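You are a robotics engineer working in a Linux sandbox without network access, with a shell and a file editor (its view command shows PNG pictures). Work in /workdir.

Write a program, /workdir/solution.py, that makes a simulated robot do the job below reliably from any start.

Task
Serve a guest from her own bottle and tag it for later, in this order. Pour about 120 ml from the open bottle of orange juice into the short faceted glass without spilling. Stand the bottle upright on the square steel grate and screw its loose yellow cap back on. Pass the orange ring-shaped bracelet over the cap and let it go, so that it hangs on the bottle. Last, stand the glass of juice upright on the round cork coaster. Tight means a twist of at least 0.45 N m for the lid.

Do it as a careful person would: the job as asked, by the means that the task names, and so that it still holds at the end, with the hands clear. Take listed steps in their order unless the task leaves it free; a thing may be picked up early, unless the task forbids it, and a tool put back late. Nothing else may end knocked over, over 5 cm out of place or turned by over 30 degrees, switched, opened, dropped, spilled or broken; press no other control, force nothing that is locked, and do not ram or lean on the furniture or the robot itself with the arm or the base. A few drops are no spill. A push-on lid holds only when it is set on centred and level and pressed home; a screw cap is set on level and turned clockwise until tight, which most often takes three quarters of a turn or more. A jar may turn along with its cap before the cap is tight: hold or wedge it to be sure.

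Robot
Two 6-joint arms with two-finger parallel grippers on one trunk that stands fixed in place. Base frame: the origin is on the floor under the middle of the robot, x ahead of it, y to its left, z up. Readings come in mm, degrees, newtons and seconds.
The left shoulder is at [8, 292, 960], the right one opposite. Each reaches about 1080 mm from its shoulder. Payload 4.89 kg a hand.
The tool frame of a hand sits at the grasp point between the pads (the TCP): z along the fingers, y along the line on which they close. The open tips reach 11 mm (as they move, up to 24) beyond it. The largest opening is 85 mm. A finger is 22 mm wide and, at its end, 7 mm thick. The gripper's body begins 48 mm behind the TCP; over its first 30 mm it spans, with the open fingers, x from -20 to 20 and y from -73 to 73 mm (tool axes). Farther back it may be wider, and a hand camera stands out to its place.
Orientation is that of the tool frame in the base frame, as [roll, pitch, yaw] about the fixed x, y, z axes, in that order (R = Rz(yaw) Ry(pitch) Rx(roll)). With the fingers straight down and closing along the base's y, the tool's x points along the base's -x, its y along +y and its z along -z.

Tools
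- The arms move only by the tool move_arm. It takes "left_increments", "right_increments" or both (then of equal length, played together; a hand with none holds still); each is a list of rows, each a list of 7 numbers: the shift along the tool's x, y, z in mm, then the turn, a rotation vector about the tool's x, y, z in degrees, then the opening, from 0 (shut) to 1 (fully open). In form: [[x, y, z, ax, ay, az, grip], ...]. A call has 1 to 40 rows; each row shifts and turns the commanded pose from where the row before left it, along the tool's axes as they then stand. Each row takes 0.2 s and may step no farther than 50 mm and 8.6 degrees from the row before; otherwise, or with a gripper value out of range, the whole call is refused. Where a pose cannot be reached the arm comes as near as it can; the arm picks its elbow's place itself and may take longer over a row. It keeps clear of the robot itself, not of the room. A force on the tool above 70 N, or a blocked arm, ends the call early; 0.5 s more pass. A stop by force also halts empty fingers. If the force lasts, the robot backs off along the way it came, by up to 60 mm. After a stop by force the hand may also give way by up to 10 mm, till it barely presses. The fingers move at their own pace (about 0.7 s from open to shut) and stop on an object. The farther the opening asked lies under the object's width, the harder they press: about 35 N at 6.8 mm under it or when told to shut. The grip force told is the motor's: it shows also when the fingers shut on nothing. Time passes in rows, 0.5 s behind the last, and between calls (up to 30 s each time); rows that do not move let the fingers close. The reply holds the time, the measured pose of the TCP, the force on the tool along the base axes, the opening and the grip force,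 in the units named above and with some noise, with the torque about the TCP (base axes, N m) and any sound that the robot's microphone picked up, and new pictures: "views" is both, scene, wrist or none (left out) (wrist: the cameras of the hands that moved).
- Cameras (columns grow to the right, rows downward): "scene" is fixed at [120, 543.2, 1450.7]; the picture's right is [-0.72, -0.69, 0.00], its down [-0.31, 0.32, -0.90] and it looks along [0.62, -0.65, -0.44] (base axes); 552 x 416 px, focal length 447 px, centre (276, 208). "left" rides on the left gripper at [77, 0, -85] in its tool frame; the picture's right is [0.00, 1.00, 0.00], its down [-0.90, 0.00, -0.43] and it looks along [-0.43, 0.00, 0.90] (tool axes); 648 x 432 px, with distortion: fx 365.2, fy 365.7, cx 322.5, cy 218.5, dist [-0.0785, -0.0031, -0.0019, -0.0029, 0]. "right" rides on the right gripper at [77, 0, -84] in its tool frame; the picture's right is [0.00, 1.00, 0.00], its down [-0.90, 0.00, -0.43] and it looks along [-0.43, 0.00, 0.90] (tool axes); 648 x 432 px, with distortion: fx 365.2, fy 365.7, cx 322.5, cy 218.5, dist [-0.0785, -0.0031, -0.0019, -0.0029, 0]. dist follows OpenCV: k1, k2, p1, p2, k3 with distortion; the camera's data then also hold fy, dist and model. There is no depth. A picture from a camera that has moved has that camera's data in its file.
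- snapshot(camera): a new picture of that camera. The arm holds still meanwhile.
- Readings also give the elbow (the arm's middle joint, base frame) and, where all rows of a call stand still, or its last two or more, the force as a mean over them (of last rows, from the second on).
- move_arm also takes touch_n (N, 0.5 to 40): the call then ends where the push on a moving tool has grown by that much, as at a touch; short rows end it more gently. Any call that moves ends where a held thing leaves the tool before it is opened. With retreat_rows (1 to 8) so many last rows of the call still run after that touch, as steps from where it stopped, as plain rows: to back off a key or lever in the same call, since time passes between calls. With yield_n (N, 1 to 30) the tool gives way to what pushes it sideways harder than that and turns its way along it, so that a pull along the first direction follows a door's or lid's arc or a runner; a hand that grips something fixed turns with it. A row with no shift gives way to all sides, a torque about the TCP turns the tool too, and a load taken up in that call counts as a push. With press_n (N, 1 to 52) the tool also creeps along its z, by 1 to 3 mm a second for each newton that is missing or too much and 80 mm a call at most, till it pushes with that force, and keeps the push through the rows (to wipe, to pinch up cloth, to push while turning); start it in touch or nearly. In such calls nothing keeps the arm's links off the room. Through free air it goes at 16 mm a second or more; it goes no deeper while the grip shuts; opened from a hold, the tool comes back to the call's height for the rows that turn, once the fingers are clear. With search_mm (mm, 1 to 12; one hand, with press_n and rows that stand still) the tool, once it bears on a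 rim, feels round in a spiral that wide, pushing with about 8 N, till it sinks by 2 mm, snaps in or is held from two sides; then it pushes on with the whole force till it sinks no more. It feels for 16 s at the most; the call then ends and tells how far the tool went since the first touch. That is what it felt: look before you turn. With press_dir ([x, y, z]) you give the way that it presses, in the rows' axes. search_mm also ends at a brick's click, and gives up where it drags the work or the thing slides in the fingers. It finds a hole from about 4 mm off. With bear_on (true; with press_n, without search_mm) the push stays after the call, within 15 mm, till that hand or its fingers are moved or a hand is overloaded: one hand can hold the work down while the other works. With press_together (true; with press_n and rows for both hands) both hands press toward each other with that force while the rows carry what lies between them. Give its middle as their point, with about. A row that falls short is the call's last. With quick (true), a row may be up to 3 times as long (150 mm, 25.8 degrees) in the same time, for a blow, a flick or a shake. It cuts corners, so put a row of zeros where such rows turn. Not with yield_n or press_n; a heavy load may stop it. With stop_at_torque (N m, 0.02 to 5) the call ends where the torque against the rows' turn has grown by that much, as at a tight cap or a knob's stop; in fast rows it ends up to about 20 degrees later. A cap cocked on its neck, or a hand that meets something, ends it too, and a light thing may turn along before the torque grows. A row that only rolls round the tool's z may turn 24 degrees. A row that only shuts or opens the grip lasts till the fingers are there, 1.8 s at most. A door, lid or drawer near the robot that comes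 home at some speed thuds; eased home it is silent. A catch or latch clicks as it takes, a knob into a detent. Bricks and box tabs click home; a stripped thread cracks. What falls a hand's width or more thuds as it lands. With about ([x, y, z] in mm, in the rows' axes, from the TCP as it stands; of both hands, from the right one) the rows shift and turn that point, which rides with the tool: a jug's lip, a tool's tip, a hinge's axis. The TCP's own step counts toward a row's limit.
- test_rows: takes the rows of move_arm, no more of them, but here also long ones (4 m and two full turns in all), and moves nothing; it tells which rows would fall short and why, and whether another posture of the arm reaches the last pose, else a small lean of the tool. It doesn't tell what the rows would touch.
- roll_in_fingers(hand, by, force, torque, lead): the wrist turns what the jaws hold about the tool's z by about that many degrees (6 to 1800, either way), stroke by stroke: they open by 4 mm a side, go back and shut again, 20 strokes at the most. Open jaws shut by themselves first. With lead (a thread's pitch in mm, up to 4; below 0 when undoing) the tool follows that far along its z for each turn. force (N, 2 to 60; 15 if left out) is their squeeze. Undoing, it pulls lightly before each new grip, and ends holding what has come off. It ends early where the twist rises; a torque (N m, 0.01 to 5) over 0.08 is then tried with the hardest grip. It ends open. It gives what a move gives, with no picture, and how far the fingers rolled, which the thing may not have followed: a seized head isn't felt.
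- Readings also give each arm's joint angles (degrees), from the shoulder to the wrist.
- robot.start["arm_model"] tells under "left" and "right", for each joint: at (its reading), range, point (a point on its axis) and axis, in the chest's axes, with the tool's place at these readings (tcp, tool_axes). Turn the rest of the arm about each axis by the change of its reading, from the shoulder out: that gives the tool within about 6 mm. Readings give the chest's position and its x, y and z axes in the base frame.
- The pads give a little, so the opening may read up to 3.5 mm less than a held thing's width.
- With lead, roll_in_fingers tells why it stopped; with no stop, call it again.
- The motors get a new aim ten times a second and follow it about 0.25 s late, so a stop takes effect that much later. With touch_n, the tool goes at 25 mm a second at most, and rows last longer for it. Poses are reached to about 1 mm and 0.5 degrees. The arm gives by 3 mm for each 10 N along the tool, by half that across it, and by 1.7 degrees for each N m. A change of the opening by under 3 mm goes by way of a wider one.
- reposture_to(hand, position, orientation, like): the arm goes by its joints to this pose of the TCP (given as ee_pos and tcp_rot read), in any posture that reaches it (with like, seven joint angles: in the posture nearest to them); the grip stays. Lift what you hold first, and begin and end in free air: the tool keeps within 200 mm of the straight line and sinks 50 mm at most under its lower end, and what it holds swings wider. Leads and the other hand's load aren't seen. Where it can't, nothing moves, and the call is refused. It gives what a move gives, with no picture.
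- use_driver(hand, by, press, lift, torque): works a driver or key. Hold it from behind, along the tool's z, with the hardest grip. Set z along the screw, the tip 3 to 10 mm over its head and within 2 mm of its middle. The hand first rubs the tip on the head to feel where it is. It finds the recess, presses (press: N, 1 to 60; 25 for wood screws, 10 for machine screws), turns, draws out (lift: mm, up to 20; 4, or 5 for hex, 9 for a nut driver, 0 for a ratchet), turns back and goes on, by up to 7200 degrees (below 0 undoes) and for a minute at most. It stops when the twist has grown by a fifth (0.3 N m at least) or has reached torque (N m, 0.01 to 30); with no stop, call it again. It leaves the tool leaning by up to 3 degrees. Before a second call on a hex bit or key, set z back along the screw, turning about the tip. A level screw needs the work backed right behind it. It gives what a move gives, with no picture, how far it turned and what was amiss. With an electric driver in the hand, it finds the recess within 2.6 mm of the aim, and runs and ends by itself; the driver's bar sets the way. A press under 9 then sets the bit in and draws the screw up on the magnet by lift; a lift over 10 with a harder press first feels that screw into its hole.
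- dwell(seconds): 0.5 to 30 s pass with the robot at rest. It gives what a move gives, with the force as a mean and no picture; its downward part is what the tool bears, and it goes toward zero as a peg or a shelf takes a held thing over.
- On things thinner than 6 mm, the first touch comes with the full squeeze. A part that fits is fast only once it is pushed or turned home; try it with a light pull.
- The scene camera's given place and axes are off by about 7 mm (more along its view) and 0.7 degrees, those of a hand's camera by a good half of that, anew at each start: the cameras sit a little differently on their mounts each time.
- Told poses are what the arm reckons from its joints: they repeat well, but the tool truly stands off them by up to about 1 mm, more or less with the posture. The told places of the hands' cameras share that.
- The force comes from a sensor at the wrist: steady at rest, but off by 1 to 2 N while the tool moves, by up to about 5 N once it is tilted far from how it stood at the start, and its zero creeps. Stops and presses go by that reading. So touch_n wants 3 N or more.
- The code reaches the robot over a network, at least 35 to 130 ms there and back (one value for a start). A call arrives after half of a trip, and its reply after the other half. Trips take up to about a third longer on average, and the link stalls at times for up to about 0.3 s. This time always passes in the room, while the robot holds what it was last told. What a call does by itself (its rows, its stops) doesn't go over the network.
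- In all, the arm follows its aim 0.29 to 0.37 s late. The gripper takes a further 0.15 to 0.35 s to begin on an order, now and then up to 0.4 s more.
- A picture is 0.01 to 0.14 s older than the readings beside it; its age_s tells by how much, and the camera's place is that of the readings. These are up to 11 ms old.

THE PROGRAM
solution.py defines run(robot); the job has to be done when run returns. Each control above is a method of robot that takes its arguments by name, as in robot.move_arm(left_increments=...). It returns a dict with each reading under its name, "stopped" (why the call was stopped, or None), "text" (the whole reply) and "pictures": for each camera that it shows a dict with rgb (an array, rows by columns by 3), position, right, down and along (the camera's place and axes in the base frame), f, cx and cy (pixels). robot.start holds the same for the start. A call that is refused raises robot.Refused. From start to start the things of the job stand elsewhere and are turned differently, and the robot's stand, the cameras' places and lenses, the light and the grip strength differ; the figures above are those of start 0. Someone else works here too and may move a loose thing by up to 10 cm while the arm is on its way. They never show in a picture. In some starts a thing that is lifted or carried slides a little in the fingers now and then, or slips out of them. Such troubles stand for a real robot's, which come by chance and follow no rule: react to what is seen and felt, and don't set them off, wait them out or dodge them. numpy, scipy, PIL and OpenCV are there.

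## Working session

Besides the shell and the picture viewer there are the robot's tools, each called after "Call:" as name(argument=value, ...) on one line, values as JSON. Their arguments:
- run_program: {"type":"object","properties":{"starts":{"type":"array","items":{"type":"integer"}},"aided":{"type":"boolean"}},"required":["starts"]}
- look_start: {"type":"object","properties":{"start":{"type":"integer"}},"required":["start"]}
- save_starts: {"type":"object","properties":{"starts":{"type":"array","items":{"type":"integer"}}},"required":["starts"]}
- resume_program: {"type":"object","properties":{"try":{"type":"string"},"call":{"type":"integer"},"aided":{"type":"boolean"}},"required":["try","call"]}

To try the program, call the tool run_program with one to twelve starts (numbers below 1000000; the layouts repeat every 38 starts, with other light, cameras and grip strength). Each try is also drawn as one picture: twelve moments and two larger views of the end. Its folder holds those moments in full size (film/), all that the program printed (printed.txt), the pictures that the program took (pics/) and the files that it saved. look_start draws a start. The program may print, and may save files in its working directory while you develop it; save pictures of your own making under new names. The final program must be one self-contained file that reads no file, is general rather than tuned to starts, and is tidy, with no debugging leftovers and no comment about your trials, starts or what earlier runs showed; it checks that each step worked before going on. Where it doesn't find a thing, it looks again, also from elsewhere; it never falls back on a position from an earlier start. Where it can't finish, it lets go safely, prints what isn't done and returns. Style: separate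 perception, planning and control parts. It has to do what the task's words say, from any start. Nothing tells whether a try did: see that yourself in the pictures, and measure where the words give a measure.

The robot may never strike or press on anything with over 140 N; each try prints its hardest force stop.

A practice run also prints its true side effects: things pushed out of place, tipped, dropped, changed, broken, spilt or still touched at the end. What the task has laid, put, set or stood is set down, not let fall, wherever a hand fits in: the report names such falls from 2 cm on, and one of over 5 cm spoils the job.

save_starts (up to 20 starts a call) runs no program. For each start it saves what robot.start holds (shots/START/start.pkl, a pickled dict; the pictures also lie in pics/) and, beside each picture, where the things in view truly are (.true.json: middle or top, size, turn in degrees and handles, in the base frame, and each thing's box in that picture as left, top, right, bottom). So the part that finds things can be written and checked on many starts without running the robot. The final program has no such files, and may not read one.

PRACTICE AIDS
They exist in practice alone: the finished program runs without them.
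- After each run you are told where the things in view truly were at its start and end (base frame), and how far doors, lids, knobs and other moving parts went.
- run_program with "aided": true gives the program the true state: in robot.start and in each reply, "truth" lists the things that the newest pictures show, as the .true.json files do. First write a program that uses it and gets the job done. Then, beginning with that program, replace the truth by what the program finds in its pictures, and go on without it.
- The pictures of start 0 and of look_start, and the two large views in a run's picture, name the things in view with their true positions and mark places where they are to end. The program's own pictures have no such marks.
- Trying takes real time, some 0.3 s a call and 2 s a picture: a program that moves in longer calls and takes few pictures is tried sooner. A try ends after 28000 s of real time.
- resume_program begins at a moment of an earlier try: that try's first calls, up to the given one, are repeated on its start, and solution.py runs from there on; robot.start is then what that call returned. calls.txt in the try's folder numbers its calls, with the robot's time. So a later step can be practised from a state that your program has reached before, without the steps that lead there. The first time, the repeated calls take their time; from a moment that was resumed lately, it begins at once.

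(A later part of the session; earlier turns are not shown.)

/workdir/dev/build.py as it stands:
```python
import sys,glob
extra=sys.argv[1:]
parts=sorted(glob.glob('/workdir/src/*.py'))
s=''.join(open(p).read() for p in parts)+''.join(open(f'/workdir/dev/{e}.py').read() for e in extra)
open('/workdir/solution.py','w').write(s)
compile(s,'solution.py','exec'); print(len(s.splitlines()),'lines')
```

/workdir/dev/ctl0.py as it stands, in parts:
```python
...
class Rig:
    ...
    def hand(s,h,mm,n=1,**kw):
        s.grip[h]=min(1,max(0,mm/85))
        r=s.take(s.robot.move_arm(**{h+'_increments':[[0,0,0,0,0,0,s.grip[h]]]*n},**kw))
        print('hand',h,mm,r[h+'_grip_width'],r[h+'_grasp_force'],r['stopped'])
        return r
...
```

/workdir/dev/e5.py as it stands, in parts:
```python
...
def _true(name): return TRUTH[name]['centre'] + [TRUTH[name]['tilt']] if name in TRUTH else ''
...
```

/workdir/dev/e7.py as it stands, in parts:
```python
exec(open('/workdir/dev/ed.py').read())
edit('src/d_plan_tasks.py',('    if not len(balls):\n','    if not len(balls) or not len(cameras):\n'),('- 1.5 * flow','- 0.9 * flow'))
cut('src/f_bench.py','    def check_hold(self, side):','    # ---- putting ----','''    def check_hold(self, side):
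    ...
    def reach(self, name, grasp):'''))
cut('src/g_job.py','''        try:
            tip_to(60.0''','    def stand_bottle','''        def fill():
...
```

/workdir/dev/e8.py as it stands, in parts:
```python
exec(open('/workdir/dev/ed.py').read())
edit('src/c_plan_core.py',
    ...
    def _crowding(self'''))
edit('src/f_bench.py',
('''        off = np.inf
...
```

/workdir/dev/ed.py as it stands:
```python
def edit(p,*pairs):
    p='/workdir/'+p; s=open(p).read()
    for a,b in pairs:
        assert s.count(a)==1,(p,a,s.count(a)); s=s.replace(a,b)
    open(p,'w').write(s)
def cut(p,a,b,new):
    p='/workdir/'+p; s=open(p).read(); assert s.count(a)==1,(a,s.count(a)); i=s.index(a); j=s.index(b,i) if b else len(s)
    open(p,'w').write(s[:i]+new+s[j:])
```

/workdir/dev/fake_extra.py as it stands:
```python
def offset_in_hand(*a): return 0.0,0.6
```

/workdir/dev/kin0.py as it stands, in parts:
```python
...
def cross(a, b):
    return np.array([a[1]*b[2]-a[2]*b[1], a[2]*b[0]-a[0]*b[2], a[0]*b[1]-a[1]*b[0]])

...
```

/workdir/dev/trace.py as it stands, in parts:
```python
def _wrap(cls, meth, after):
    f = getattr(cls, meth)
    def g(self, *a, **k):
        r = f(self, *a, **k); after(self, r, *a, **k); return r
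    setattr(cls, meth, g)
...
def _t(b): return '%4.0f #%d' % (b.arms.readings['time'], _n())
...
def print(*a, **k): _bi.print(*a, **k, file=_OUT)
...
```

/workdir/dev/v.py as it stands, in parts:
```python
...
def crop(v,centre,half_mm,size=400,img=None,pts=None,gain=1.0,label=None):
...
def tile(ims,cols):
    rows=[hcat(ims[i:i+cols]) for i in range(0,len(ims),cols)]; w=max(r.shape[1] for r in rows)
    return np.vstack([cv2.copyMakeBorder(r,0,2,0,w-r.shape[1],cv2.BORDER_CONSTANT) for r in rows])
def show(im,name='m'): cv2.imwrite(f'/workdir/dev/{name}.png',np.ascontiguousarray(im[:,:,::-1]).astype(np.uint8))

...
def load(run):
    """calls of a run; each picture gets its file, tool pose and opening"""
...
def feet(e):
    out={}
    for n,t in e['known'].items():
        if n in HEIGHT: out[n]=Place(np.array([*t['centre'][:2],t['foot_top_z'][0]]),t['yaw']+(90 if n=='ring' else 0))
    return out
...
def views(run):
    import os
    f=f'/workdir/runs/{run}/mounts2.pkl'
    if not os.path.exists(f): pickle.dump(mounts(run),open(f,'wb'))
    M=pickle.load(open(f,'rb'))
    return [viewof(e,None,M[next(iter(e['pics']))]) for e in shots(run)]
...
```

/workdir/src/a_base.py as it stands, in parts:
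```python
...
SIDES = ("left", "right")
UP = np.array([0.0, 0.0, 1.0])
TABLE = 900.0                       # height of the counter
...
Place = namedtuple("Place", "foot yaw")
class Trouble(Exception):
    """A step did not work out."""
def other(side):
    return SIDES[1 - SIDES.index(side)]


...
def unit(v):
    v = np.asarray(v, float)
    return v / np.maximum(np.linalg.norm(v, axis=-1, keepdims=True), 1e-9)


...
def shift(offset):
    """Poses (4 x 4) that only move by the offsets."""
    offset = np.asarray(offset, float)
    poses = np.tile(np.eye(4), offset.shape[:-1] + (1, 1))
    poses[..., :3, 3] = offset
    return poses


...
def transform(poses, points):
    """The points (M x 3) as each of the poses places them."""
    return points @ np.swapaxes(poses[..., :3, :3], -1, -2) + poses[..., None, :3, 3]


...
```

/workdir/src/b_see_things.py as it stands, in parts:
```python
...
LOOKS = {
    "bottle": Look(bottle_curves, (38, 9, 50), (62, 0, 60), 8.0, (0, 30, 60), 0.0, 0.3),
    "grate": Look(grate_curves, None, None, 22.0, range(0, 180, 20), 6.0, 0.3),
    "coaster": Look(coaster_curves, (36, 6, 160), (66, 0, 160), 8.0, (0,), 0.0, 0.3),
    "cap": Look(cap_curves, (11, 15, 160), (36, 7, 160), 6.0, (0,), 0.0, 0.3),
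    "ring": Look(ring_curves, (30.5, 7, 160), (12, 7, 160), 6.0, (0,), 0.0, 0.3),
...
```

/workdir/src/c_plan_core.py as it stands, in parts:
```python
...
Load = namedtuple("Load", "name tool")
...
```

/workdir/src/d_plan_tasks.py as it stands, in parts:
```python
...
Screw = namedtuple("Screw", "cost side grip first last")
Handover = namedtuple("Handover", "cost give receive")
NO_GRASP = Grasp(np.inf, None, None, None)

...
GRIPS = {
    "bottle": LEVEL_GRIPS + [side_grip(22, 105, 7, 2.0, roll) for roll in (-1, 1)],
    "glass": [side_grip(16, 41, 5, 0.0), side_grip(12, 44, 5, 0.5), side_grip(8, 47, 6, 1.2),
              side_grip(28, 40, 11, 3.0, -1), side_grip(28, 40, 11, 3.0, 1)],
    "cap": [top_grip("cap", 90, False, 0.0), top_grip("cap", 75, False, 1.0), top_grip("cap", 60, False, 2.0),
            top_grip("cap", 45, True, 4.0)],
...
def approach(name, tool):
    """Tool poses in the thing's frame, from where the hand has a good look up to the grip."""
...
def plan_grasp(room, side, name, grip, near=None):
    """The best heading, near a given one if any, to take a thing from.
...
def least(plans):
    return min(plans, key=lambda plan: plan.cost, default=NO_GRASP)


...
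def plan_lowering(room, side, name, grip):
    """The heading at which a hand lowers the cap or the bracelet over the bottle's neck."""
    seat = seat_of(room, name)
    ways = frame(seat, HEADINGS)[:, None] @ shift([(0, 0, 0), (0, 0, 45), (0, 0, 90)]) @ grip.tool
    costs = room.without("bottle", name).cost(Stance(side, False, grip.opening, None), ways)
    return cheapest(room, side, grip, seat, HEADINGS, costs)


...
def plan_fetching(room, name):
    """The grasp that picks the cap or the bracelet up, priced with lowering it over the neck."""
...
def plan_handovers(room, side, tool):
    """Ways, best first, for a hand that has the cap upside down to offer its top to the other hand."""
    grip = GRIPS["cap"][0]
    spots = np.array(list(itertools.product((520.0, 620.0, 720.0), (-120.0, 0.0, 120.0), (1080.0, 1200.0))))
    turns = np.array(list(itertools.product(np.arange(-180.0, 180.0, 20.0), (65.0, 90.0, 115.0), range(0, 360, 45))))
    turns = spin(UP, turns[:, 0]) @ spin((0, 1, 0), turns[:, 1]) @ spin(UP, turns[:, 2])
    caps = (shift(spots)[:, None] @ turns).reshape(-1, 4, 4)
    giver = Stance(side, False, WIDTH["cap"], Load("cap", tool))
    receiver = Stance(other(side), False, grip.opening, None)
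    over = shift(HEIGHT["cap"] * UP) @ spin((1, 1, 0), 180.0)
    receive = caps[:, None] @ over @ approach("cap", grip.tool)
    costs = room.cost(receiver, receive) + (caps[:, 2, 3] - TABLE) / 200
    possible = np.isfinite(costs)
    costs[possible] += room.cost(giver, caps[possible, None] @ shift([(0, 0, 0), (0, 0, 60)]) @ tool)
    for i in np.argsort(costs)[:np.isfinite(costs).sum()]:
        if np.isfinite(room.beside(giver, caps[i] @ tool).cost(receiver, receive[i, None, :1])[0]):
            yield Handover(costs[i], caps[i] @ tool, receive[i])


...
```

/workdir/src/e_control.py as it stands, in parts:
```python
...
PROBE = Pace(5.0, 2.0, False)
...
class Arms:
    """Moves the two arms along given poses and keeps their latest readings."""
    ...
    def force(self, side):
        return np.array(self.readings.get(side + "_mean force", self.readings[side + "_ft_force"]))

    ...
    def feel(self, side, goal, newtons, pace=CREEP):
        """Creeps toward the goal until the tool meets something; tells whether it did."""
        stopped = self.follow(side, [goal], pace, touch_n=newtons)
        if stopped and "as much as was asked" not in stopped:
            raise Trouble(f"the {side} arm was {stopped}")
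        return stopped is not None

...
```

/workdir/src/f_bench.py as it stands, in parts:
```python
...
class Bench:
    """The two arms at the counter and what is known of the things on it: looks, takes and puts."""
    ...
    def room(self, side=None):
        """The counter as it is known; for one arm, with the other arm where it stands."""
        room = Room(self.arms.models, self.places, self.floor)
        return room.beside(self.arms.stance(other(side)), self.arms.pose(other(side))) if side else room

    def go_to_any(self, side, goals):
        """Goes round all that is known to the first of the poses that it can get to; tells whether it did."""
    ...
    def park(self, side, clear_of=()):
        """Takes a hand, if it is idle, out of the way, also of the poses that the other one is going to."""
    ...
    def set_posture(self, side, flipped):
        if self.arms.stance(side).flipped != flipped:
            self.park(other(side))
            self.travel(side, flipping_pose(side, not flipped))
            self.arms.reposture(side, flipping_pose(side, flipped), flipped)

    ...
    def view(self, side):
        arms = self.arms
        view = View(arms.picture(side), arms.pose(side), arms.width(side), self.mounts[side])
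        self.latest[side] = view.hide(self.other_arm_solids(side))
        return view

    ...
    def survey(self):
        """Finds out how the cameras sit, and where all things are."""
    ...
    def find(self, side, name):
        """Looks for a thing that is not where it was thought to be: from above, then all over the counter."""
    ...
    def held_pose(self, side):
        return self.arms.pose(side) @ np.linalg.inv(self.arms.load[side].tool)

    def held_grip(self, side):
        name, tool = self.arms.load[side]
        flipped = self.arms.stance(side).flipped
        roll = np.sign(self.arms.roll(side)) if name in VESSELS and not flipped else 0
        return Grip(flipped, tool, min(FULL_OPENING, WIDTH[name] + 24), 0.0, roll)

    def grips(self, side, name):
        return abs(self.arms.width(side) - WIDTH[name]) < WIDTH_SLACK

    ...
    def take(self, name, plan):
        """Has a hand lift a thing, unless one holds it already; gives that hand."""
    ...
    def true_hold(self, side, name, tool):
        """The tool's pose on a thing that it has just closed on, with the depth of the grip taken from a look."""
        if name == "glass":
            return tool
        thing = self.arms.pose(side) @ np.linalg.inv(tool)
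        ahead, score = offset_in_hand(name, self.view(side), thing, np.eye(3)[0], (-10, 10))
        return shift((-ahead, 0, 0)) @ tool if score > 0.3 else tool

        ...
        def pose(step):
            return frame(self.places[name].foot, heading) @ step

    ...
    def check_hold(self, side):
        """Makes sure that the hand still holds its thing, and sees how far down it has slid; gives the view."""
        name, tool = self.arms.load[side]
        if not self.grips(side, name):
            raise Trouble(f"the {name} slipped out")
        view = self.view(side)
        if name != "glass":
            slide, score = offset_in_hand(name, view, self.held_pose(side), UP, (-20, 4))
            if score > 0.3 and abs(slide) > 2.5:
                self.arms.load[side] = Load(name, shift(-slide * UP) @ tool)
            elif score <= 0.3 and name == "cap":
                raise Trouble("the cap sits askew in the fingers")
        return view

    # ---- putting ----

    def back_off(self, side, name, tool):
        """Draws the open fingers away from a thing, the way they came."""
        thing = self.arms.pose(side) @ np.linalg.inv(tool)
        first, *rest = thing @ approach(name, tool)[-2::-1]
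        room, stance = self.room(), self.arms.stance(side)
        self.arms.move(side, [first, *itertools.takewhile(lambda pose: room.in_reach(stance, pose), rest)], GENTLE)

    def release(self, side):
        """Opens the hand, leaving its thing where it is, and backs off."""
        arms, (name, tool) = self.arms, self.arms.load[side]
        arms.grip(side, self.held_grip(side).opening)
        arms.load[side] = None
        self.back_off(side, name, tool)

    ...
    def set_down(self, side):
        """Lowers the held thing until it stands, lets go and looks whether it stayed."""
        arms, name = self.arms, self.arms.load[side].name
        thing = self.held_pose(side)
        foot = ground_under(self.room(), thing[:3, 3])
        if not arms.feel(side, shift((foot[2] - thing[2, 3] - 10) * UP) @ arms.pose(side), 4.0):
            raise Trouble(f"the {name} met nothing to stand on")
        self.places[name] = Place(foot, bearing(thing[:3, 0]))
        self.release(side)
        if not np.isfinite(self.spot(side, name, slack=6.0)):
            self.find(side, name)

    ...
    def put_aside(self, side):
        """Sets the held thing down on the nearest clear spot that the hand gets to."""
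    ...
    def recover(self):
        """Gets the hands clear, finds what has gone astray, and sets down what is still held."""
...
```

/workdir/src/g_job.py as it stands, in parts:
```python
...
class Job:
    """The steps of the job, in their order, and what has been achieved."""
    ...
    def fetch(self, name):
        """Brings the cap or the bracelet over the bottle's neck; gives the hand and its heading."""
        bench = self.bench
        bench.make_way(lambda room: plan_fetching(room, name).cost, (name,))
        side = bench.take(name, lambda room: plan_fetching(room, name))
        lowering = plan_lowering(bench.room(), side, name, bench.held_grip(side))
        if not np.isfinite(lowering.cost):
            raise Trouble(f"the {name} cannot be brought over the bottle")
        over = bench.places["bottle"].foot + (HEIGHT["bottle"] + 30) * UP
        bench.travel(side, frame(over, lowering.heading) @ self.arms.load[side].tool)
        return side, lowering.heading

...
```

```bash
cd /workdir; tail -4 runs/010_start10/calls.txt | cut -c1-200; cat > dev/e9.py <<'EOF'
exec(open('/workdir/dev/ed.py').read())
edit('src/f_bench.py',
('''    # ---- putting ----
''','''    def turn_cap_over(self, giver):
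        """Passes the cap, held upside down, to the other hand, which takes it by its top; gives that hand."""
        arms, taker, grip = self.arms, other(giver), GRIPS["cap"][0]
        self.set_posture(taker, False)
        arms.command[taker] = grip.opening
        for give, (ready, *_, take) in itertools.islice(plan_handovers(self.room(), giver, arms.load[giver].tool), 8):
            self.park(taker, clear_of=[give])
            if self.go_to_any(giver, [give]) and self.go_to_any(taker, [ready]):
                self.check_hold(giver)
                if arms.feel(taker, take, 8.0, PROBE):
                    raise Trouble("the fingers met the cap")
                arms.grip(taker, 0.0)
                if not self.grips(taker, "cap"):
                    raise Trouble("the other hand missed the cap")
                arms.load[taker] = Load("cap", grip.tool)
                self.release(giver)
                arms.load[taker] = Load("cap", self.true_hold(taker, "cap", grip.tool))
                self.park(giver)
                return taker
        raise Trouble("the cap cannot be passed from hand to hand")

    # ---- putting ----
'''))
edit('src/d_plan_tasks.py',
('Handover = namedtuple("Handover", "cost give receive")\n',''),
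('yield Handover(costs[i], caps[i] @ tool, receive[i])','yield caps[i] @ tool, receive[i]'),
('''    """Ways, best first, for a hand that has the cap upside down to offer its top to the other hand."""''',
'''    """Ways, best first, to pass on a cap that is held upside down: the giver's pose and the taker's approach."""'''))
edit('src/g_job.py',
('''        lowering = plan_lowering(bench.room(), side, name, bench.held_grip(side))
''','''        if name == "cap" and is_upside_down(bench.latest[side], bench.held_pose(side)):
            side = bench.turn_cap_over(side)
        lowering = plan_lowering(bench.room(), side, name, bench.held_grip(side))
'''))
EOF
python dev/e9.py
cat >> dev/fake_extra.py <<'EOF'
def is_upside_down(view,thing): return (F.T['cap'][:3,2]@thing[:3,2])<0
EOF
(python dev/fake.py 1 0 1 $(seq 0 9) > dev/f0.txt & python dev/fake.py 1 0 1 $(seq 10 19) > dev/f1.txt; wait); cat dev/f0.txt dev/f1.txt | cut -c1-330
```

```text
121 156.0 s move_arm
122 158.0 s move_arm
123 158.1 s snapshot
124 161.7 s move_arm
0 ok ml 121 t 297 calls 120 cpu 6  
1 ok ml 121 t 406 calls 169 cpu 8 ['drop ring'] ['Setback: the right arm was the held thing left the tool.']
2 ok ml 121 t 301 calls 122 cpu 5  
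3 ok ml 121 t 308 calls 124 cpu 6  
4 ok ml 121 t 360 calls 149 cpu 7 ['drop ring'] ['Setback: the right arm was the held thing left the tool.']
5 ok ml 121 t 362 calls 143 cpu 7 ['drop ring'] ['Setback: the right arm was the held thing left the tool.']
6 ok ml 121 t 336 calls 135 cpu 7 ['drop ring'] ['Setback: the right arm was the held thing left the tool.']
7 ok ml 121 t 382 calls 151 cpu 8 ['drop cap'] ['Setback: the right arm was the held thing left the tool.']
8 ok ml 121 t 315 calls 129 cpu 6  
9 ok ml 121 t 395 calls 157 cpu 8 ['drop cap', 'upside'] ['Setback: the right arm was the held thing left the tool.', 'Setback: the cap cannot be brought over the bottle.']
10 ok ml 121 t 312 calls 125 cpu 6  
11 ok ml 121 t 314 calls 124 cpu 6  
12 ok ml 121 t 373 calls 148 cpu 7 ['drop cap', 'upside'] ['Setback: the right arm was the held thing left the tool.']
13 ok ml 121 t 329 calls 134 cpu 7 ['drop cap'] ['Setback: the left arm was the held thing left the tool.']
14 ok ml 121 t 298 calls 120 cpu 6  
15 ok ml 121 t 311 calls 125 cpu 6  
16 ok ml 121 t 394 calls 159 cpu 8 ['drop cap', 'upside'] ['Setback: the right arm was the held thing left the tool.', 'Setback: the cap cannot be brought over the bottle.']
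17 ok ml 121 t 388 calls 153 cpu 12 ['drop cap', 'upside'] ['Setback: the left arm was the held thing left the tool.']
18 ok ml 121 t 308 calls 127 cpu 5  
19 ok ml 121 t 344 calls 136 cpu 7 ['drop cap'] ['Setback: the left arm was the held thing left the tool.']
```

```bash
cd /workdir; cat > dev/mkresume.py <<'EOF'
"""python dev/mkresume.py RUN CALL : writes dev/resume.py, which restores the job's state noted at (or last before) that call"""
import sys,pickle,base64,numpy as np
run,call=sys.argv[1],int(sys.argv[2])
L=pickle.load(open(f'/workdir/runs/{run}/log.pkl','rb'))
st=[e for e in L if e.get('what')=='state' and e['n']<=call]
def plain(x):
    if isinstance(x,np.ndarray): return {'_a':x.tolist()}
    if isinstance(x,np.generic): return x.item()
    if isinstance(x,dict): return {k:plain(v) for k,v in x.items()}
    if isinstance(x,(list,tuple,set)): return [plain(v) for v in x]
    return x
s=st[-1] if st else {}
if len(sys.argv)>3: exec(open(sys.argv[3]).read())
S=dict(start={k:L[0]['r'][k] for k in ('arm_model','chest position')},state=s)
open('/workdir/dev/resume.py','w').write('''
def _un(x):
    if isinstance(x, dict): return np.array(x['_a']) if '_a' in x else {k: _un(v) for k, v in x.items()}
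    return [_un(v) for v in x] if isinstance(x, list) else x
_S = _un(%r)
def _binit(b, robot):
    s = _S['state']; robot.start = {**robot.start, **_S['start']}
    b.arms = Arms(robot); b.mounts = s['mounts']; b.places = {k: Place(*v) for k, v in s['places'].items()}
    b.lost = set(s.get('lost', ())); b.floor = TABLE; b.juice = s['juice']; b.latest = {}
    b.arms.command = s['command']; b.arms.load = {k: v and Load(*v) for k, v in s['load'].items()}
    for k, v in _EXTRA.items(): setattr(b, k, v)
_EXTRA = {}
Bench.__init__ = _binit
_jinit = Job.__init__
def _jinit2(j, robot):
    _jinit(j, robot); j.achieved = set(_S['state']['achieved'])
    if _S['state'].get('shaken'): j.bench.recover()
Job.__init__ = _jinit2
'''%plain(S))
print('state of call',s.get('n'),s.get('step'))
EOF
python - <<'EOF'
exec(open('/workdir/dev/v.py').read())
L=load('010_start10')
print({e.get('what') for e in L})
for e in L[-6:]:
    print({k:(v if k in('call','what','n','tags') else '..') for k,v in e.items()})
e=[e for e in L if e['call']!='note'][-1]
print(e['last']['left_ee_pos'],e['last']['left_grip_width'],e['last']['right_ee_pos'],e['last']['right_joint angles'])
print(feet(e))
print([ (k,v) for e in L if e.get('what')=='state' for k,v in e.items() if k in('step','n')])
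EOF
cat runs/010_start10/report.txt 2>/dev/null | head -30; ls runs/010_start10
```

```text
{None, 'mounts', 'spot', 'hold', 'state'}
{'call': 'move_arm', 'kw': '..', 'r': '..', 'pics': '..', 'truth': '..', 'tags': ['g', 'screw_cap', 'g', 'take:cap', 'reach:cap', 'move', 'follow', 'send', '_call'], 'wall': '..', 'cpu': '..', 'n': 120, 'last': '..', 'known': '..'}
{'call': 'move_arm', 'kw': '..', 'r': '..', 'pics': '..', 'truth': '..', 'tags': ['g', 'screw_cap', 'g', 'take:cap', 'grip', 'send', '_call'], 'wall': '..', 'cpu': '..', 'n': 121, 'last': '..', 'known': '..'}
{'call': 'move_arm', 'kw': '..', 'r': '..', 'pics': '..', 'truth': '..', 'tags': ['g', 'screw_cap', 'lift', 'move', 'follow', 'send', '_call'], 'wall': '..', 'cpu': '..', 'n': 122, 'last': '..', 'known': '..'}
{'call': 'snapshot', 'kw': '..', 'r': '..', 'pics': '..', 'truth': '..', 'tags': ['g', 'screw_cap', 'lift', 'g', 'check_hold:cap', 'view', 'picture'], 'wall': '..', 'cpu': '..', 'n': 123, 'last': '..', 'known': '..'}
{'call': 'note', 'what': 'hold', 'side': '..', 'load': '..'}
{'call': 'move_arm', 'kw': '..', 'r': '..', 'pics': '..', 'truth': '..', 'tags': ['g', 'screw_cap', 'park', 'travel', 'move', 'follow', 'send', '_call'], 'wall': '..', 'cpu': '..', 'n': 124, 'last': '..', 'known': '..'}
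[432.1, 103.3, 1116.3] 0.0 [561.4, -419.7, 1279.0] [-7.7, -9.4, 0.0, 88.2, -32.2, -106.0, 6.0]
{'bottle': Place(foot=array([721.,  39., 914.]), yaw=94.0), 'glass': Place(foot=array([563., 254., 900.]), yaw=94.0), 'grate': Place(foot=array([727.,  35., 900.]), yaw=179.0), 'ring': Place(foot=array([ 578., -208.,  900.]), yaw=241.0), 'coaster': Place(foot=array([687., 196., 900.]), yaw=102.0), 'cap': Place(foot=array([ 501., -100.,  930.]), yaw=-90.0)}
[('step', 'pour'), ('n', 24), ('step', 'stand_bottle'), ('n', 101), ('step', 'screw_cap'), ('n', 110)]
calls.txt
film
film.png
log.pkl
mounts.pkl
mounts2.pkl
pics
printed.txt
solution.py
```

```bash
cd /workdir; cat > dev/x_flip.py <<'EOF'

def _work(j):
    b = j.bench
    try:
        j.survey()
        for k in range(2):
            if k: b.find('left', 'cap')
            side = b.take('cap', lambda room: plan_fetching(room, 'cap'))
            print(_t(b), 'TAKEN', k, side, _true('cap'))
            side = b.turn_cap_over(side)
            b.check_hold(side)
            print(_t(b), 'TURNED', side, _true('cap'))
            b.put_aside(side)
            print(_t(b), 'PUT', _true('cap'))
    except Trouble as t:
        print('Setback', t)
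Job.work = _work
def _th(b, r, side, name, tool): print(_t(b), 'true_hold', name, (r - tool)[:3, 3], 'forces', b.arms.force('left'), b.arms.force('right'))
_wrap(Bench, 'true_hold', _th)
EOF
python dev/build.py spy trace x_flip
```

```text
2217 lines
```

Call:
run_program(starts=[4,12,22,31], aided=true)

```text
start 4: the program ran to its end; ended at 138 s after 54 calls; force stops 0; side effects: none; picture: runs/013_start4/film.png
truly, at the start (base frame, mm): orange juice bottle middle [1000.0, -346.0, 1016.0], turned -162.0 degrees; faceted glass middle [1044.0, 177.0, 945.0], turned -145.0 degrees; drip tray grate middle [777.0, -63.0, 907.0], turned 93.0 degrees; guest bracelet middle [644.0, -258.0, 907.0], turned -107.0 degrees; coaster middle [635.0, 186.0, 903.0], turned 111.0 degrees
truly, at the end (base frame, mm): orange juice bottle middle [1000.0, -346.0, 1016.0], turned -162.0 degrees; faceted glass middle [1044.0, 177.0, 945.0], turned -145.0 degrees; drip tray grate middle [728.0, -33.0, 907.0], turned 95.0 degrees; guest bracelet middle [644.0, -258.0, 907.0], turned -107.0 degrees; coaster middle [635.0, 186.0, 903.0], turned 111.0 degrees
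Setback the cap sits askew in the fingers
  94 #42 ===== leave juice 0
Not done: pour the juice.
Not done: stand the bottle on the grate.
Not done: set the cap on.
Not done: screw the cap tight.
Not done: hang the bracelet on the bottle.
Not done: stand the glass on the coaster.
calls 55 pics 18 wall 234 cpu 11 sim 137.9

start 12: the program ran to its end; ended at 46 s after 28 calls; force stops 0; side effects: none; picture: runs/013_start12/film.png
truly, at the start (base frame, mm): orange juice bottle middle [962.0, -3.0, 1016.0], turned -129.0 degrees; faceted glass middle [967.0, 301.0, 945.0], turned 76.0 degrees; drip tray grate middle [635.0, 161.0, 907.0], turned 115.0 degrees; guest bracelet middle [844.0, -291.0, 907.0], turned 109.0 degrees; coaster middle [972.0, 155.0, 903.0], turned -172.0 degrees
truly, at the end (base frame, mm): orange juice bottle middle [962.0, -3.0, 1016.0], turned -129.0 degrees; faceted glass middle [967.0, 301.0, 945.0], turned 76.0 degrees; drip tray grate middle [635.0, 161.0, 907.0], turned 115.0 degrees; guest bracelet middle [844.0, -291.0, 907.0], turned 109.0 degrees; coaster middle [972.0, 155.0, 903.0], turned -172.0 degrees
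Setback there is no way to take the cap
  35 #24 ===== leave juice 0
Not done: pour the juice.
Not done: stand the bottle on the grate.
Not done: set the cap on.
Not done: screw the cap tight.
Not done: hang the bracelet on the bottle.
Not done: stand the glass on the coaster.
calls 29 pics 11 wall 75 cpu 9 sim 46.4

start 22: the program ran to its end; ended at 45 s after 27 calls; force stops 0; side effects: none; picture: runs/013_start22/film.png
truly, at the start (base frame, mm): orange juice bottle middle [993.0, -31.0, 1016.0], turned -80.0 degrees; faceted glass middle [1051.0, -154.0, 945.0], turned -129.0 degrees; drip tray grate middle [565.0, -260.0, 907.0], turned 68.0 degrees; guest bracelet middle [838.0, -430.0, 907.0], turned 83.0 degrees; coaster middle [556.0, 134.0, 903.0], turned -68.0 degrees; lid middle [700.0, -225.0, 907.0], turned -90.0 degrees
truly, at the end (base frame, mm): orange juice bottle middle [993.0, -31.0, 1016.0], turned -80.0 degrees; faceted glass middle [1051.0, -154.0, 945.0], turned -129.0 degrees; drip tray grate middle [565.0, -260.0, 907.0], turned 68.0 degrees; guest bracelet middle [838.0, -430.0, 907.0], turned 83.0 degrees; coaster middle [556.0, 134.0, 903.0], turned -68.0 degrees; lid middle [700.0, -225.0, 907.0], turned -90.0 degrees
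Setback there is no way to take the cap
  34 #23 ===== leave juice 0
Not done: pour the juice.
Not done: stand the bottle on the grate.
Not done: set the cap on.
Not done: screw the cap tight.
Not done: hang the bracelet on the bottle.
Not done: stand the glass on the coaster.
calls 28 pics 11 wall 74 cpu 9 sim 45.1

start 31: the program ran to its end; ended at 90 s after 45 calls; force stops 0; side effects: juice/cap is still touched; picture: runs/013_start31/film.png
truly, at the start (base frame, mm): orange juice bottle middle [837.0, 147.0, 1016.0], turned 159.0 degrees; faceted glass middle [1001.0, 121.0, 945.0], turned -165.0 degrees; drip tray grate middle [529.0, 45.0, 907.0], turned 94.0 degrees; guest bracelet middle [833.0, -379.0, 907.0], turned -8.0 degrees; coaster middle [823.0, 283.0, 903.0], turned 65.0 degrees
truly, at the end (base frame, mm): orange juice bottle middle [837.0, 147.0, 1016.0], turned 159.0 degrees; faceted glass middle [1001.0, 121.0, 945.0], turned -165.0 degrees; drip tray grate middle [529.0, 45.0, 907.0], turned 94.0 degrees; guest bracelet middle [833.0, -379.0, 907.0], turned -8.0 degrees; coaster middle [823.0, 283.0, 903.0], turned 65.0 degrees
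Setback the right arm was stopped in row 1 (left hand): the held thing left the tool; the commanded pose is now the measured one
  80 #40 ===== leave juice 0
Not done: pour the juice.
Not done: stand the bottle on the grate.
Not done: set the cap on.
Not done: screw the cap tight.
Not done: hang the bracelet on the bottle.
Not done: stand the glass on the coaster.
calls 46 pics 15 wall 159 cpu 11 sim 90.3
```

```bash
cd /workdir; cat runs/013_start4/trace.txt | head -30; echo; cat runs/013_start31/trace.txt | head -22; python - <<'EOF'
exec(open('/workdir/dev/v.py').read())
for run,a in (('013_start4',30),('013_start31',32)):
  for e in load(run):
    if e['call']!='note' and a<=e['n']<a+14:
        r=e['last']; print(e['n'],e['call'],e['tags'][-5:-1] if e['call']=='snapshot' else e['tags'][-6:-2],r['left_grip_width'],r['right_grip_width'],r['left_ft_force'],r['right_ft_force'],e['r'].get('stopped'), e['truth'].get('cap',{}).get('centre'), e['truth'].get('cap',{}).get('tilt'))
EOF
```

```text
  37 #23 found bottle [ 999.4 -346.1  900. ] err [-0.6 -0.1] yaw -2
  37 #23 found grate [771.9 -63.9 900. ] err [-5.1 -0.9]
  37 #23 found coaster [633.3 185.6 900. ] err [-1.7 -0.4]
  37 #23 found cap [ 798.2 -185.7  900. ] err [-1.8  0.3]
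  37 #23 found ring [ 645.2 -258.2  900. ] err [ 1.2 -0.2]
  37 #23 found glass [1041.9  177.1  900. ] err [-2.1  0.1]
  54 #27 spot r cap off 0.8 err [-1.5 -0.5] 
  58 #30 spot r cap off 0.5 err [-1.3  0. ] 
  63 #33 true_hold cap [-0.4  0.   0. ] forces [ 2.8 -2.1 -0.4] [0.3 2.2 0.7]
  63 #33 seized cap right dip 45 width 40.4 force 33.5
  66 #35 hold cap true-believed [ 0.6 -0.1  0.3] tilt 0/0 
  66 #35 TAKEN 0 right [799.0, -185.0, 938.0, 0]
Setback the cap sits askew in the fingers
  94 #42 ===== leave juice 0
 123 #49 hold cap true-believed [ 0.6 -0.5  3.7] tilt 0/0 
 129 #50 release cap at [  35.9  539.7 -230. ]
 133 #53 spot r cap off 1.8 err [-0.6  0.6] 
Not done: pour the juice.
Not done: stand the bottle on the grate.
Not done: set the cap on.
Not done: screw the cap tight.
Not done: hang the bracelet on the bottle.
Not done: stand the glass on the coaster.
calls 55 pics 18 wall 234 cpu 11 sim 137.9

  34 #23 found bottle [838.2 147.  900. ] err [ 1.2 -0. ] yaw -1
  34 #23 found grate [525.9  45.5 900. ] err [-3.1  0.5]
  34 #23 found coaster [823.9 282.8 900. ] err [ 0.9 -0.2]
  34 #23 found cap [726.7 -50.8 900. ] err [ 1.7 -0.8]
  34 #23 found ring [ 833.4 -377.7  900. ] err [0.4 1.3]
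  34 #23 found glass [1003.5  124.   900. ] err [2.5 3. ]
  52 #27 spot l cap off 0.7 err [ 1.1 -1. ] 
  57 #30 spot l cap off 0.5 err [ 0.6 -1. ] 
  62 #33 true_hold cap [0.1 0.  0. ] forces [ 0.5 -0.4 -0.7] [ 0.6 -1.8  0.6]
  62 #33 seized cap left dip 60 width 40.5 force 32.1
  64 #35 hold cap true-believed [-0.4  1.   0.3] tilt 0/0 
  64 #35 TAKEN 0 left [725.0, -50.0, 937.0, 0]
Setback the right arm was stopped in row 1 (left hand): the held thing left the tool; the commanded pose is now the measured one
  80 #40 ===== leave juice 0
Not done: pour the juice.
Not done: stand the bottle on the grate.
Not done: set the cap on.
Not done: screw the cap tight.
Not done: hang the bracelet on the bottle.
Not done: stand the glass on the coaster.
calls 46 pics 15 wall 159 cpu 11 sim 90.3
30 snapshot ['reach:cap', 'g', 'spot:cap', 'view'] 85.2 65.2 [2.9, -1.9, -0.7] [0.8, 2.6, 0.9] None [800.0, -186.0, 907.0] 0
31 move_arm ['seize:cap', 'reach:cap', 'feel', 'follow'] 85.2 65.2 [2.8, -1.9, -0.6] [0.0, 1.9, 0.6] None [800.0, -186.0, 907.0] 0
32 move_arm ['take:cap', 'g', 'seize:cap', 'grip'] 85.2 40.4 [2.7, -2.2, -0.4] [0.2, 2.0, 0.8] None [799.0, -186.0, 908.0] 0
33 snapshot ['seize:cap', 'g', 'true_hold:cap', 'view'] 85.2 40.4 [2.7, -2.2, -0.4] [0.2, 2.0, 0.8] None [799.0, -186.0, 908.0] 0
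34 move_arm ['_work', 'take:cap', 'move', 'follow'] 85.2 40.4 [2.8, -2.1, -0.3] [0.2, 1.8, 0.6] None [799.0, -185.0, 938.0] 0
35 snapshot ['take:cap', 'g', 'check_hold:cap', 'view'] 85.2 40.4 [2.8, -2.1, -0.3] [0.2, 1.8, 0.6] None [799.0, -185.0, 938.0] 0
36 move_arm ['travel', 'go_to_any', 'move', 'follow'] 85.2 40.4 [3.0, -1.1, 0.0] [0.5, 2.3, 0.4] None [799.0, -185.0, 938.0] 0
37 reposture_to ['_work', 'turn_cap_over', 'set_posture'] 85.2 40.4 [-0.2, -0.5, 0.0] [0.1, 2.7, 1.0] None [799.0, -185.0, 938.0] 0
38 move_arm ['park', 'go_to_any', 'move', 'follow'] 65.2 40.4 [0.0, -0.4, -0.3] [0.2, 2.2, 0.7] None [799.0, -185.0, 938.0] 0
39 move_arm ['turn_cap_over', 'go_to_any', 'move', 'follow'] 65.2 40.4 [-0.1, 0.4, 0.2] [0.9, 1.0, 0.9] None [689.0, -52.0, 994.0] 75
40 move_arm ['turn_cap_over', 'go_to_any', 'move', 'follow'] 65.2 40.4 [-0.1, 0.1, 0.4] [1.9, 2.2, 1.5] None [524.0, -126.0, 1080.0] 90
41 move_arm ['turn_cap_over', 'go_to_any', 'move', 'follow'] 65.2 40.4 [3.5, 3.2, 1.8] [1.7, 2.0, 1.6] None [524.0, -126.0, 1080.0] 90
42 snapshot ['turn_cap_over', 'g', 'check_hold:cap', 'view'] 65.2 40.4 [3.5, 3.2, 1.8] [1.7, 2.0, 1.6] None [524.0, -126.0, 1080.0] 90
43 move_arm ['g', 'leave', 'free_hands', 'grip'] 85.2 40.4 [3.6, 3.2, 2.0] [1.8, 1.7, 1.3] None [524.0, -126.0, 1080.0] 90
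32 move_arm ['take:cap', 'g', 'seize:cap', 'grip'] 40.5 85.3 [0.5, -0.3, -0.7] [0.5, -1.7, 0.8] None [725.0, -50.0, 908.0] 0
33 snapshot ['seize:cap', 'g', 'true_hold:cap', 'view'] 40.5 85.3 [0.5, -0.3, -0.7] [0.5, -1.7, 0.8] None [725.0, -50.0, 908.0] 0
34 move_arm ['_work', 'take:cap', 'move', 'follow'] 40.5 85.3 [0.6, -0.3, -1.6] [0.4, -1.8, 0.8] None [725.0, -50.0, 937.0] 0
35 snapshot ['take:cap', 'g', 'check_hold:cap', 'view'] 40.5 85.3 [0.6, -0.3, -1.6] [0.4, -1.8, 0.8] None [725.0, -50.0, 937.0] 0
36 move_arm ['travel', 'go_to_any', 'move', 'follow'] 40.5 85.3 [0.8, -0.2, -1.5] [0.6, -1.7, 0.2] None [725.0, -50.0, 937.0] 0
37 reposture_to ['_work', 'turn_cap_over', 'set_posture'] 40.5 85.3 [0.6, -0.5, -1.5] [-0.4, -0.6, -0.8] None [725.0, -50.0, 937.0] 0
38 move_arm ['park', 'go_to_any', 'move', 'follow'] 40.5 65.1 [0.9, -0.6, -1.3] [0.0, 0.0, -0.8] None [725.0, -50.0, 937.0] 0
39 move_arm ['turn_cap_over', 'go_to_any', 'move', 'follow'] 0.0 65.1 [0.0, -0.2, -2.1] [0.7, -1.1, -0.9] None [259.0, 2.0, 922.0] 100
40 move_arm ['turn_cap_over', 'go_to_any', 'move', 'follow'] 0.0 65.1 [-1.0, -0.5, -1.5] [-1.0, -0.3, -0.9] stopped in row 1 (left hand): the held thing left the tool; the commanded pose is now the measured one None None
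41 move_arm ['g', 'leave', 'free_hands', 'grip'] 84.8 65.1 [-0.2, -0.8, -2.1] [0.4, -0.5, -0.5] None None None
42 move_arm ['g', 'leave', 'free_hands', 'grip'] 84.8 85.3 [0.0, -0.9, -2.1] [0.1, -0.7, -0.6] None None None
43 move_arm ['park', 'go_to_any', 'move', 'follow'] 84.8 85.3 [0.3, -0.4, -0.3] [-0.6, -0.4, -1.1] None None None
44 move_arm ['g', 'leave', 'free_hands', 'grip'] 84.8 85.3 [0.5, -0.4, -0.6] [-0.5, -0.7, -1.1] None None None
45 move_arm ['g', 'leave', 'free_hands', 'grip'] 84.8 85.3 [0.2, -0.4, -0.5] [-0.7, -0.2, -0.9] None None None
```

```bash
cd /workdir; cat > dev/t40.py <<'EOF'
exec(open('/workdir/dev/v.py').read())
ims=[]
for run in sys.argv[1:]:
  L=load(run); V={v.e['n']:v for v in views(run)}
  for e in L:
    if e.get('what')=='hold' and e['load'][0]!='glass':
        v=V[e['n']]; name,tool=e['load']; P=v.tool@np.linalg.inv(tool)
        r=offset_in_hand(name,v,P,UP,(-20,4)); t=v.e['truth'].get(name)
        print(run,e['n'],name,np.round(r,2),t and np.array(t['centre'])-(P[:3,3]+P[:3,2]*t['size'][2]/2))
        eye=transform(np.linalg.inv(P),v.eye[None])[0]
        pts=np.concatenate([transform(P,c)[0] for c in LOOKS[name].curves(eye,np.zeros((1,4)))])
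        ims.append(crop(v,P[:3,3]+(7 if name!='bottle' else 130)*P[:3,2],45,320,pts=pts,label='%s #%d'%(run[4:],e['n'])))
show(tile(ims,4))
EOF
python dev/t40.py 013_start4 013_start31
```

```text
013_start4 35 cap [-1.42  0.69] [ 0.62 -0.11  0.3 ]
013_start4 49 cap [0.   0.54] [ 0.58 -0.55  3.72]
013_start31 35 cap [-0.14  0.54] [-0.38  0.97  0.3 ]
```

View /workdir/dev/m.png

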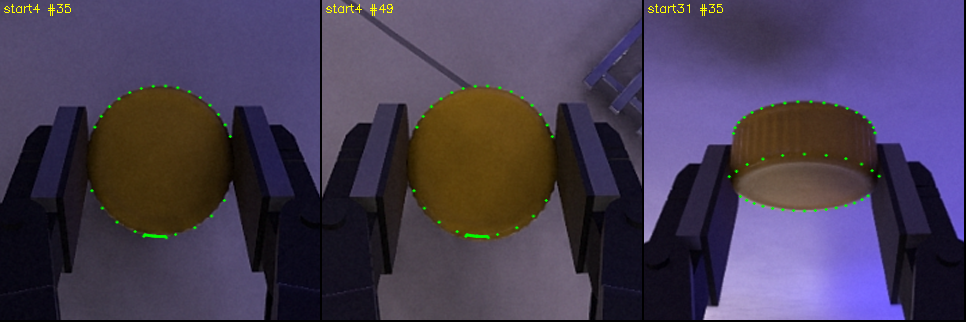

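View /workdir/runs/013_start31/film.png

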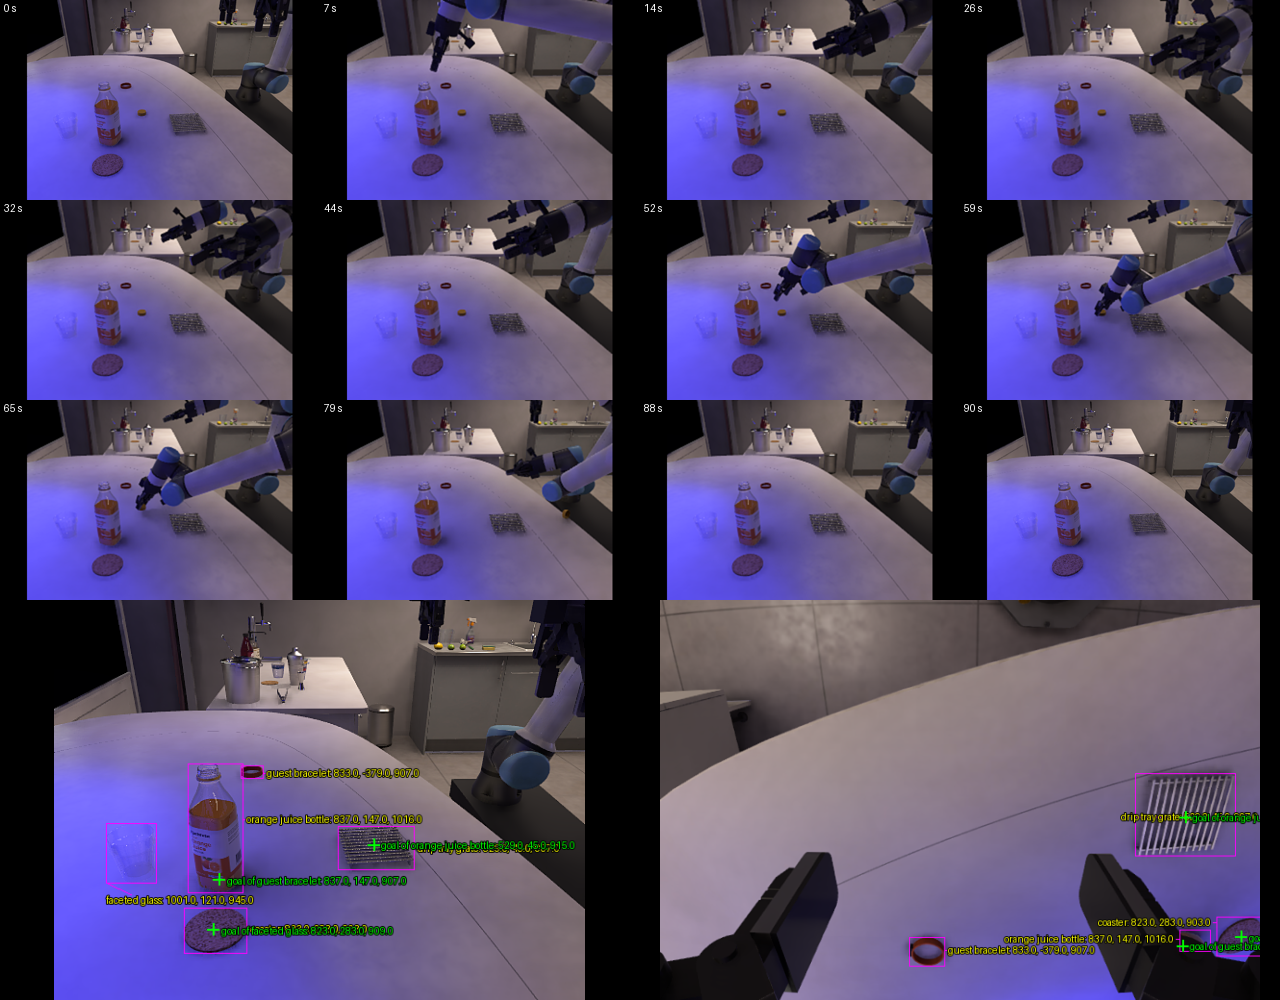

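```bash
cd /workdir; cat > dev/e10.py <<'EOF'
exec(open('/workdir/dev/ed.py').read())
edit('src/f_bench.py',
('''            if self.go_to_any(giver, [give]) and self.go_to_any(taker, [ready]):
                self.check_hold(giver)
''','''            if not self.go_to_any(giver, [give]):
                continue
            self.check_hold(giver)
            if self.go_to_any(taker, [ready]):
'''),
('''            slide, score = offset_in_hand(name, view, self.held_pose(side), UP, (-20, 4))
            if score > 0.3 and abs(slide) > 2.5:
''','''            thing = self.held_pose(side)
            slide, score = offset_in_hand(name, view, thing, UP, (-20, 4))
            across_view = slide * np.cross(thing[:3, 2], unit(arms.pose(side)[:3, 3] - view.eye))
            if score > 0.3 and np.linalg.norm(across_view) > 2.0:
'''),
('''                self.arms.load[side] = Load(name, shift(-slide * UP) @ tool)
''','''                arms.load[side] = Load(name, shift(-slide * UP) @ tool)
'''),
('''        name, tool = self.arms.load[side]
        if not self.grips(side, name):
            raise Trouble(f"the {name} slipped out")
''','''        arms, (name, tool) = self.arms, self.arms.load[side]
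        if not self.grips(side, name):
            raise Trouble(f"the {name} slipped out")
'''))
edit('dev/x_flip.py',("lambda room: plan_fetching(room, 'cap')","lambda room: least(plan_grasp(room, s, 'cap', g) for s in SIDES for g in GRIPS['cap'])"))
EOF
python dev/e10.py; python dev/build.py spy trace x_flip
```

```text
2221 lines
```

Call:
run_program(starts=[4,15,27,33], aided=true)

```text
start 4: the program ran to its end; ended at 150 s after 75 calls; force stops 0; side effects: none; picture: runs/014_start4/film.png
truly, at the start (base frame, mm): orange juice bottle middle [1000.0, -346.0, 1016.0], turned -162.0 degrees; faceted glass middle [1044.0, 177.0, 945.0], turned -145.0 degrees; drip tray grate middle [777.0, -63.0, 907.0], turned 93.0 degrees; guest bracelet middle [644.0, -258.0, 907.0], turned -107.0 degrees; coaster middle [635.0, 186.0, 903.0], turned 111.0 degrees
truly, at the end (base frame, mm): orange juice bottle middle [1000.0, -346.0, 1016.0], turned -162.0 degrees; faceted glass middle [1044.0, 177.0, 945.0], turned -145.0 degrees; drip tray grate middle [777.0, -63.0, 907.0], turned 93.0 degrees; guest bracelet middle [644.0, -258.0, 907.0], turned -107.0 degrees; coaster middle [635.0, 186.0, 903.0], turned 111.0 degrees
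Setback the left arm was stopped in row 10 (left hand): the held thing left the tool; the commanded pose is now the measured one
 142 #70 ===== leave juice 0
Not done: pour the juice.
Not done: stand the bottle on the grate.
Not done: set the cap on.
Not done: screw the cap tight.
Not done: hang the bracelet on the bottle.
Not done: stand the glass on the coaster.
calls 76 pics 26 wall 303 cpu 13 sim 150.4

start 15: the program ran to its end; ended at 183 s after 89 calls; force stops 0; side effects: none; picture: runs/014_start15/film.png
truly, at the start (base frame, mm): orange juice bottle middle [930.0, -71.0, 1016.0], turned 99.0 degrees; faceted glass middle [862.0, 238.0, 945.0], turned 141.0 degrees; drip tray grate middle [613.0, 186.0, 907.0], turned -17.0 degrees; guest bracelet middle [582.0, -360.0, 907.0], turned 48.0 degrees; coaster middle [445.0, 78.0, 903.0], turned 143.0 degrees
truly, at the end (base frame, mm): orange juice bottle middle [930.0, -71.0, 1016.0], turned 99.0 degrees; faceted glass middle [862.0, 238.0, 945.0], turned 141.0 degrees; drip tray grate middle [613.0, 186.0, 907.0], turned -17.0 degrees; guest bracelet middle [582.0, -360.0, 907.0], turned 48.0 degrees; coaster middle [445.0, 78.0, 903.0], turned 143.0 degrees
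 132 #68 hold cap true-believed [-1.1 -0.3 -0.2] tilt 180/0 SLID?
 175 #84 ===== leave juice 0
Not done: pour the juice.
Not done: stand the bottle on the grate.
Not done: set the cap on.
Not done: screw the cap tight.
Not done: hang the bracelet on the bottle.
Not done: stand the glass on the coaster.
calls 90 pics 31 wall 386 cpu 14 sim 182.8

start 27: the program ran to its end; ended at 179 s after 85 calls; force stops 0; side effects: none; picture: runs/014_start27/film.png
truly, at the start (base frame, mm): orange juice bottle middle [1016.0, -121.0, 1016.0], turned 79.0 degrees; faceted glass middle [896.0, 123.0, 945.0], turned -4.0 degrees; drip tray grate middle [593.0, 126.0, 907.0], turned 165.0 degrees; guest bracelet middle [536.0, -380.0, 907.0], turned 104.0 degrees; coaster middle [775.0, 290.0, 903.0], turned -177.0 degrees; lid middle [607.0, -100.0, 907.0], turned -90.0 degrees
truly, at the end (base frame, mm): orange juice bottle middle [1016.0, -121.0, 1016.0], turned 79.0 degrees; faceted glass middle [896.0, 123.0, 945.0], turned -4.0 degrees; drip tray grate middle [593.0, 126.0, 907.0], turned 165.0 degrees; guest bracelet middle [536.0, -380.0, 907.0], turned 104.0 degrees; coaster middle [775.0, 290.0, 903.0], turned -177.0 degrees
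Setback the right arm was stopped in row 14 (right hand): the held thing left the tool; the commanded pose is now the measured one
 170 #80 ===== leave juice 0
Not done: pour the juice.
Not done: stand the bottle on the grate.
Not done: set the cap on.
Not done: screw the cap tight.
Not done: hang the bracelet on the bottle.
Not done: stand the glass on the coaster.
calls 86 pics 29 wall 381 cpu 14 sim 178.6

start 33: the program ran to its end; ended at 181 s after 91 calls; force stops 0; side effects: none; picture: runs/014_start33/film.png
truly, at the start (base frame, mm): orange juice bottle middle [827.0, 29.0, 1016.0], turned -72.0 degrees; faceted glass middle [936.0, 192.0, 945.0], turned -151.0 degrees; drip tray grate middle [610.0, -33.0, 907.0], turned 141.0 degrees; guest bracelet middle [811.0, -367.0, 907.0], turned -138.0 degrees; coaster middle [1069.0, 243.0, 903.0], turned -78.0 degrees
truly, at the end (base frame, mm): orange juice bottle middle [827.0, 29.0, 1016.0], turned -72.0 degrees; faceted glass middle [936.0, 192.0, 945.0], turned -151.0 degrees; drip tray grate middle [610.0, -33.0, 907.0], turned 141.0 degrees; guest bracelet middle [811.0, -367.0, 907.0], turned -138.0 degrees; coaster middle [1069.0, 243.0, 903.0], turned -78.0 degrees
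 131 #69 hold cap true-believed [-1.2 -1.4 -0.4] tilt 180/0 SLID?
 171 #85 ===== leave juice 0
Not done: pour the juice.
Not done: stand the bottle on the grate.
Not done: set the cap on.
Not done: screw the cap tight.
Not done: hang the bracelet on the bottle.
Not done: stand the glass on the coaster.
calls 92 pics 31 wall 386 cpu 14 sim 181.4
```

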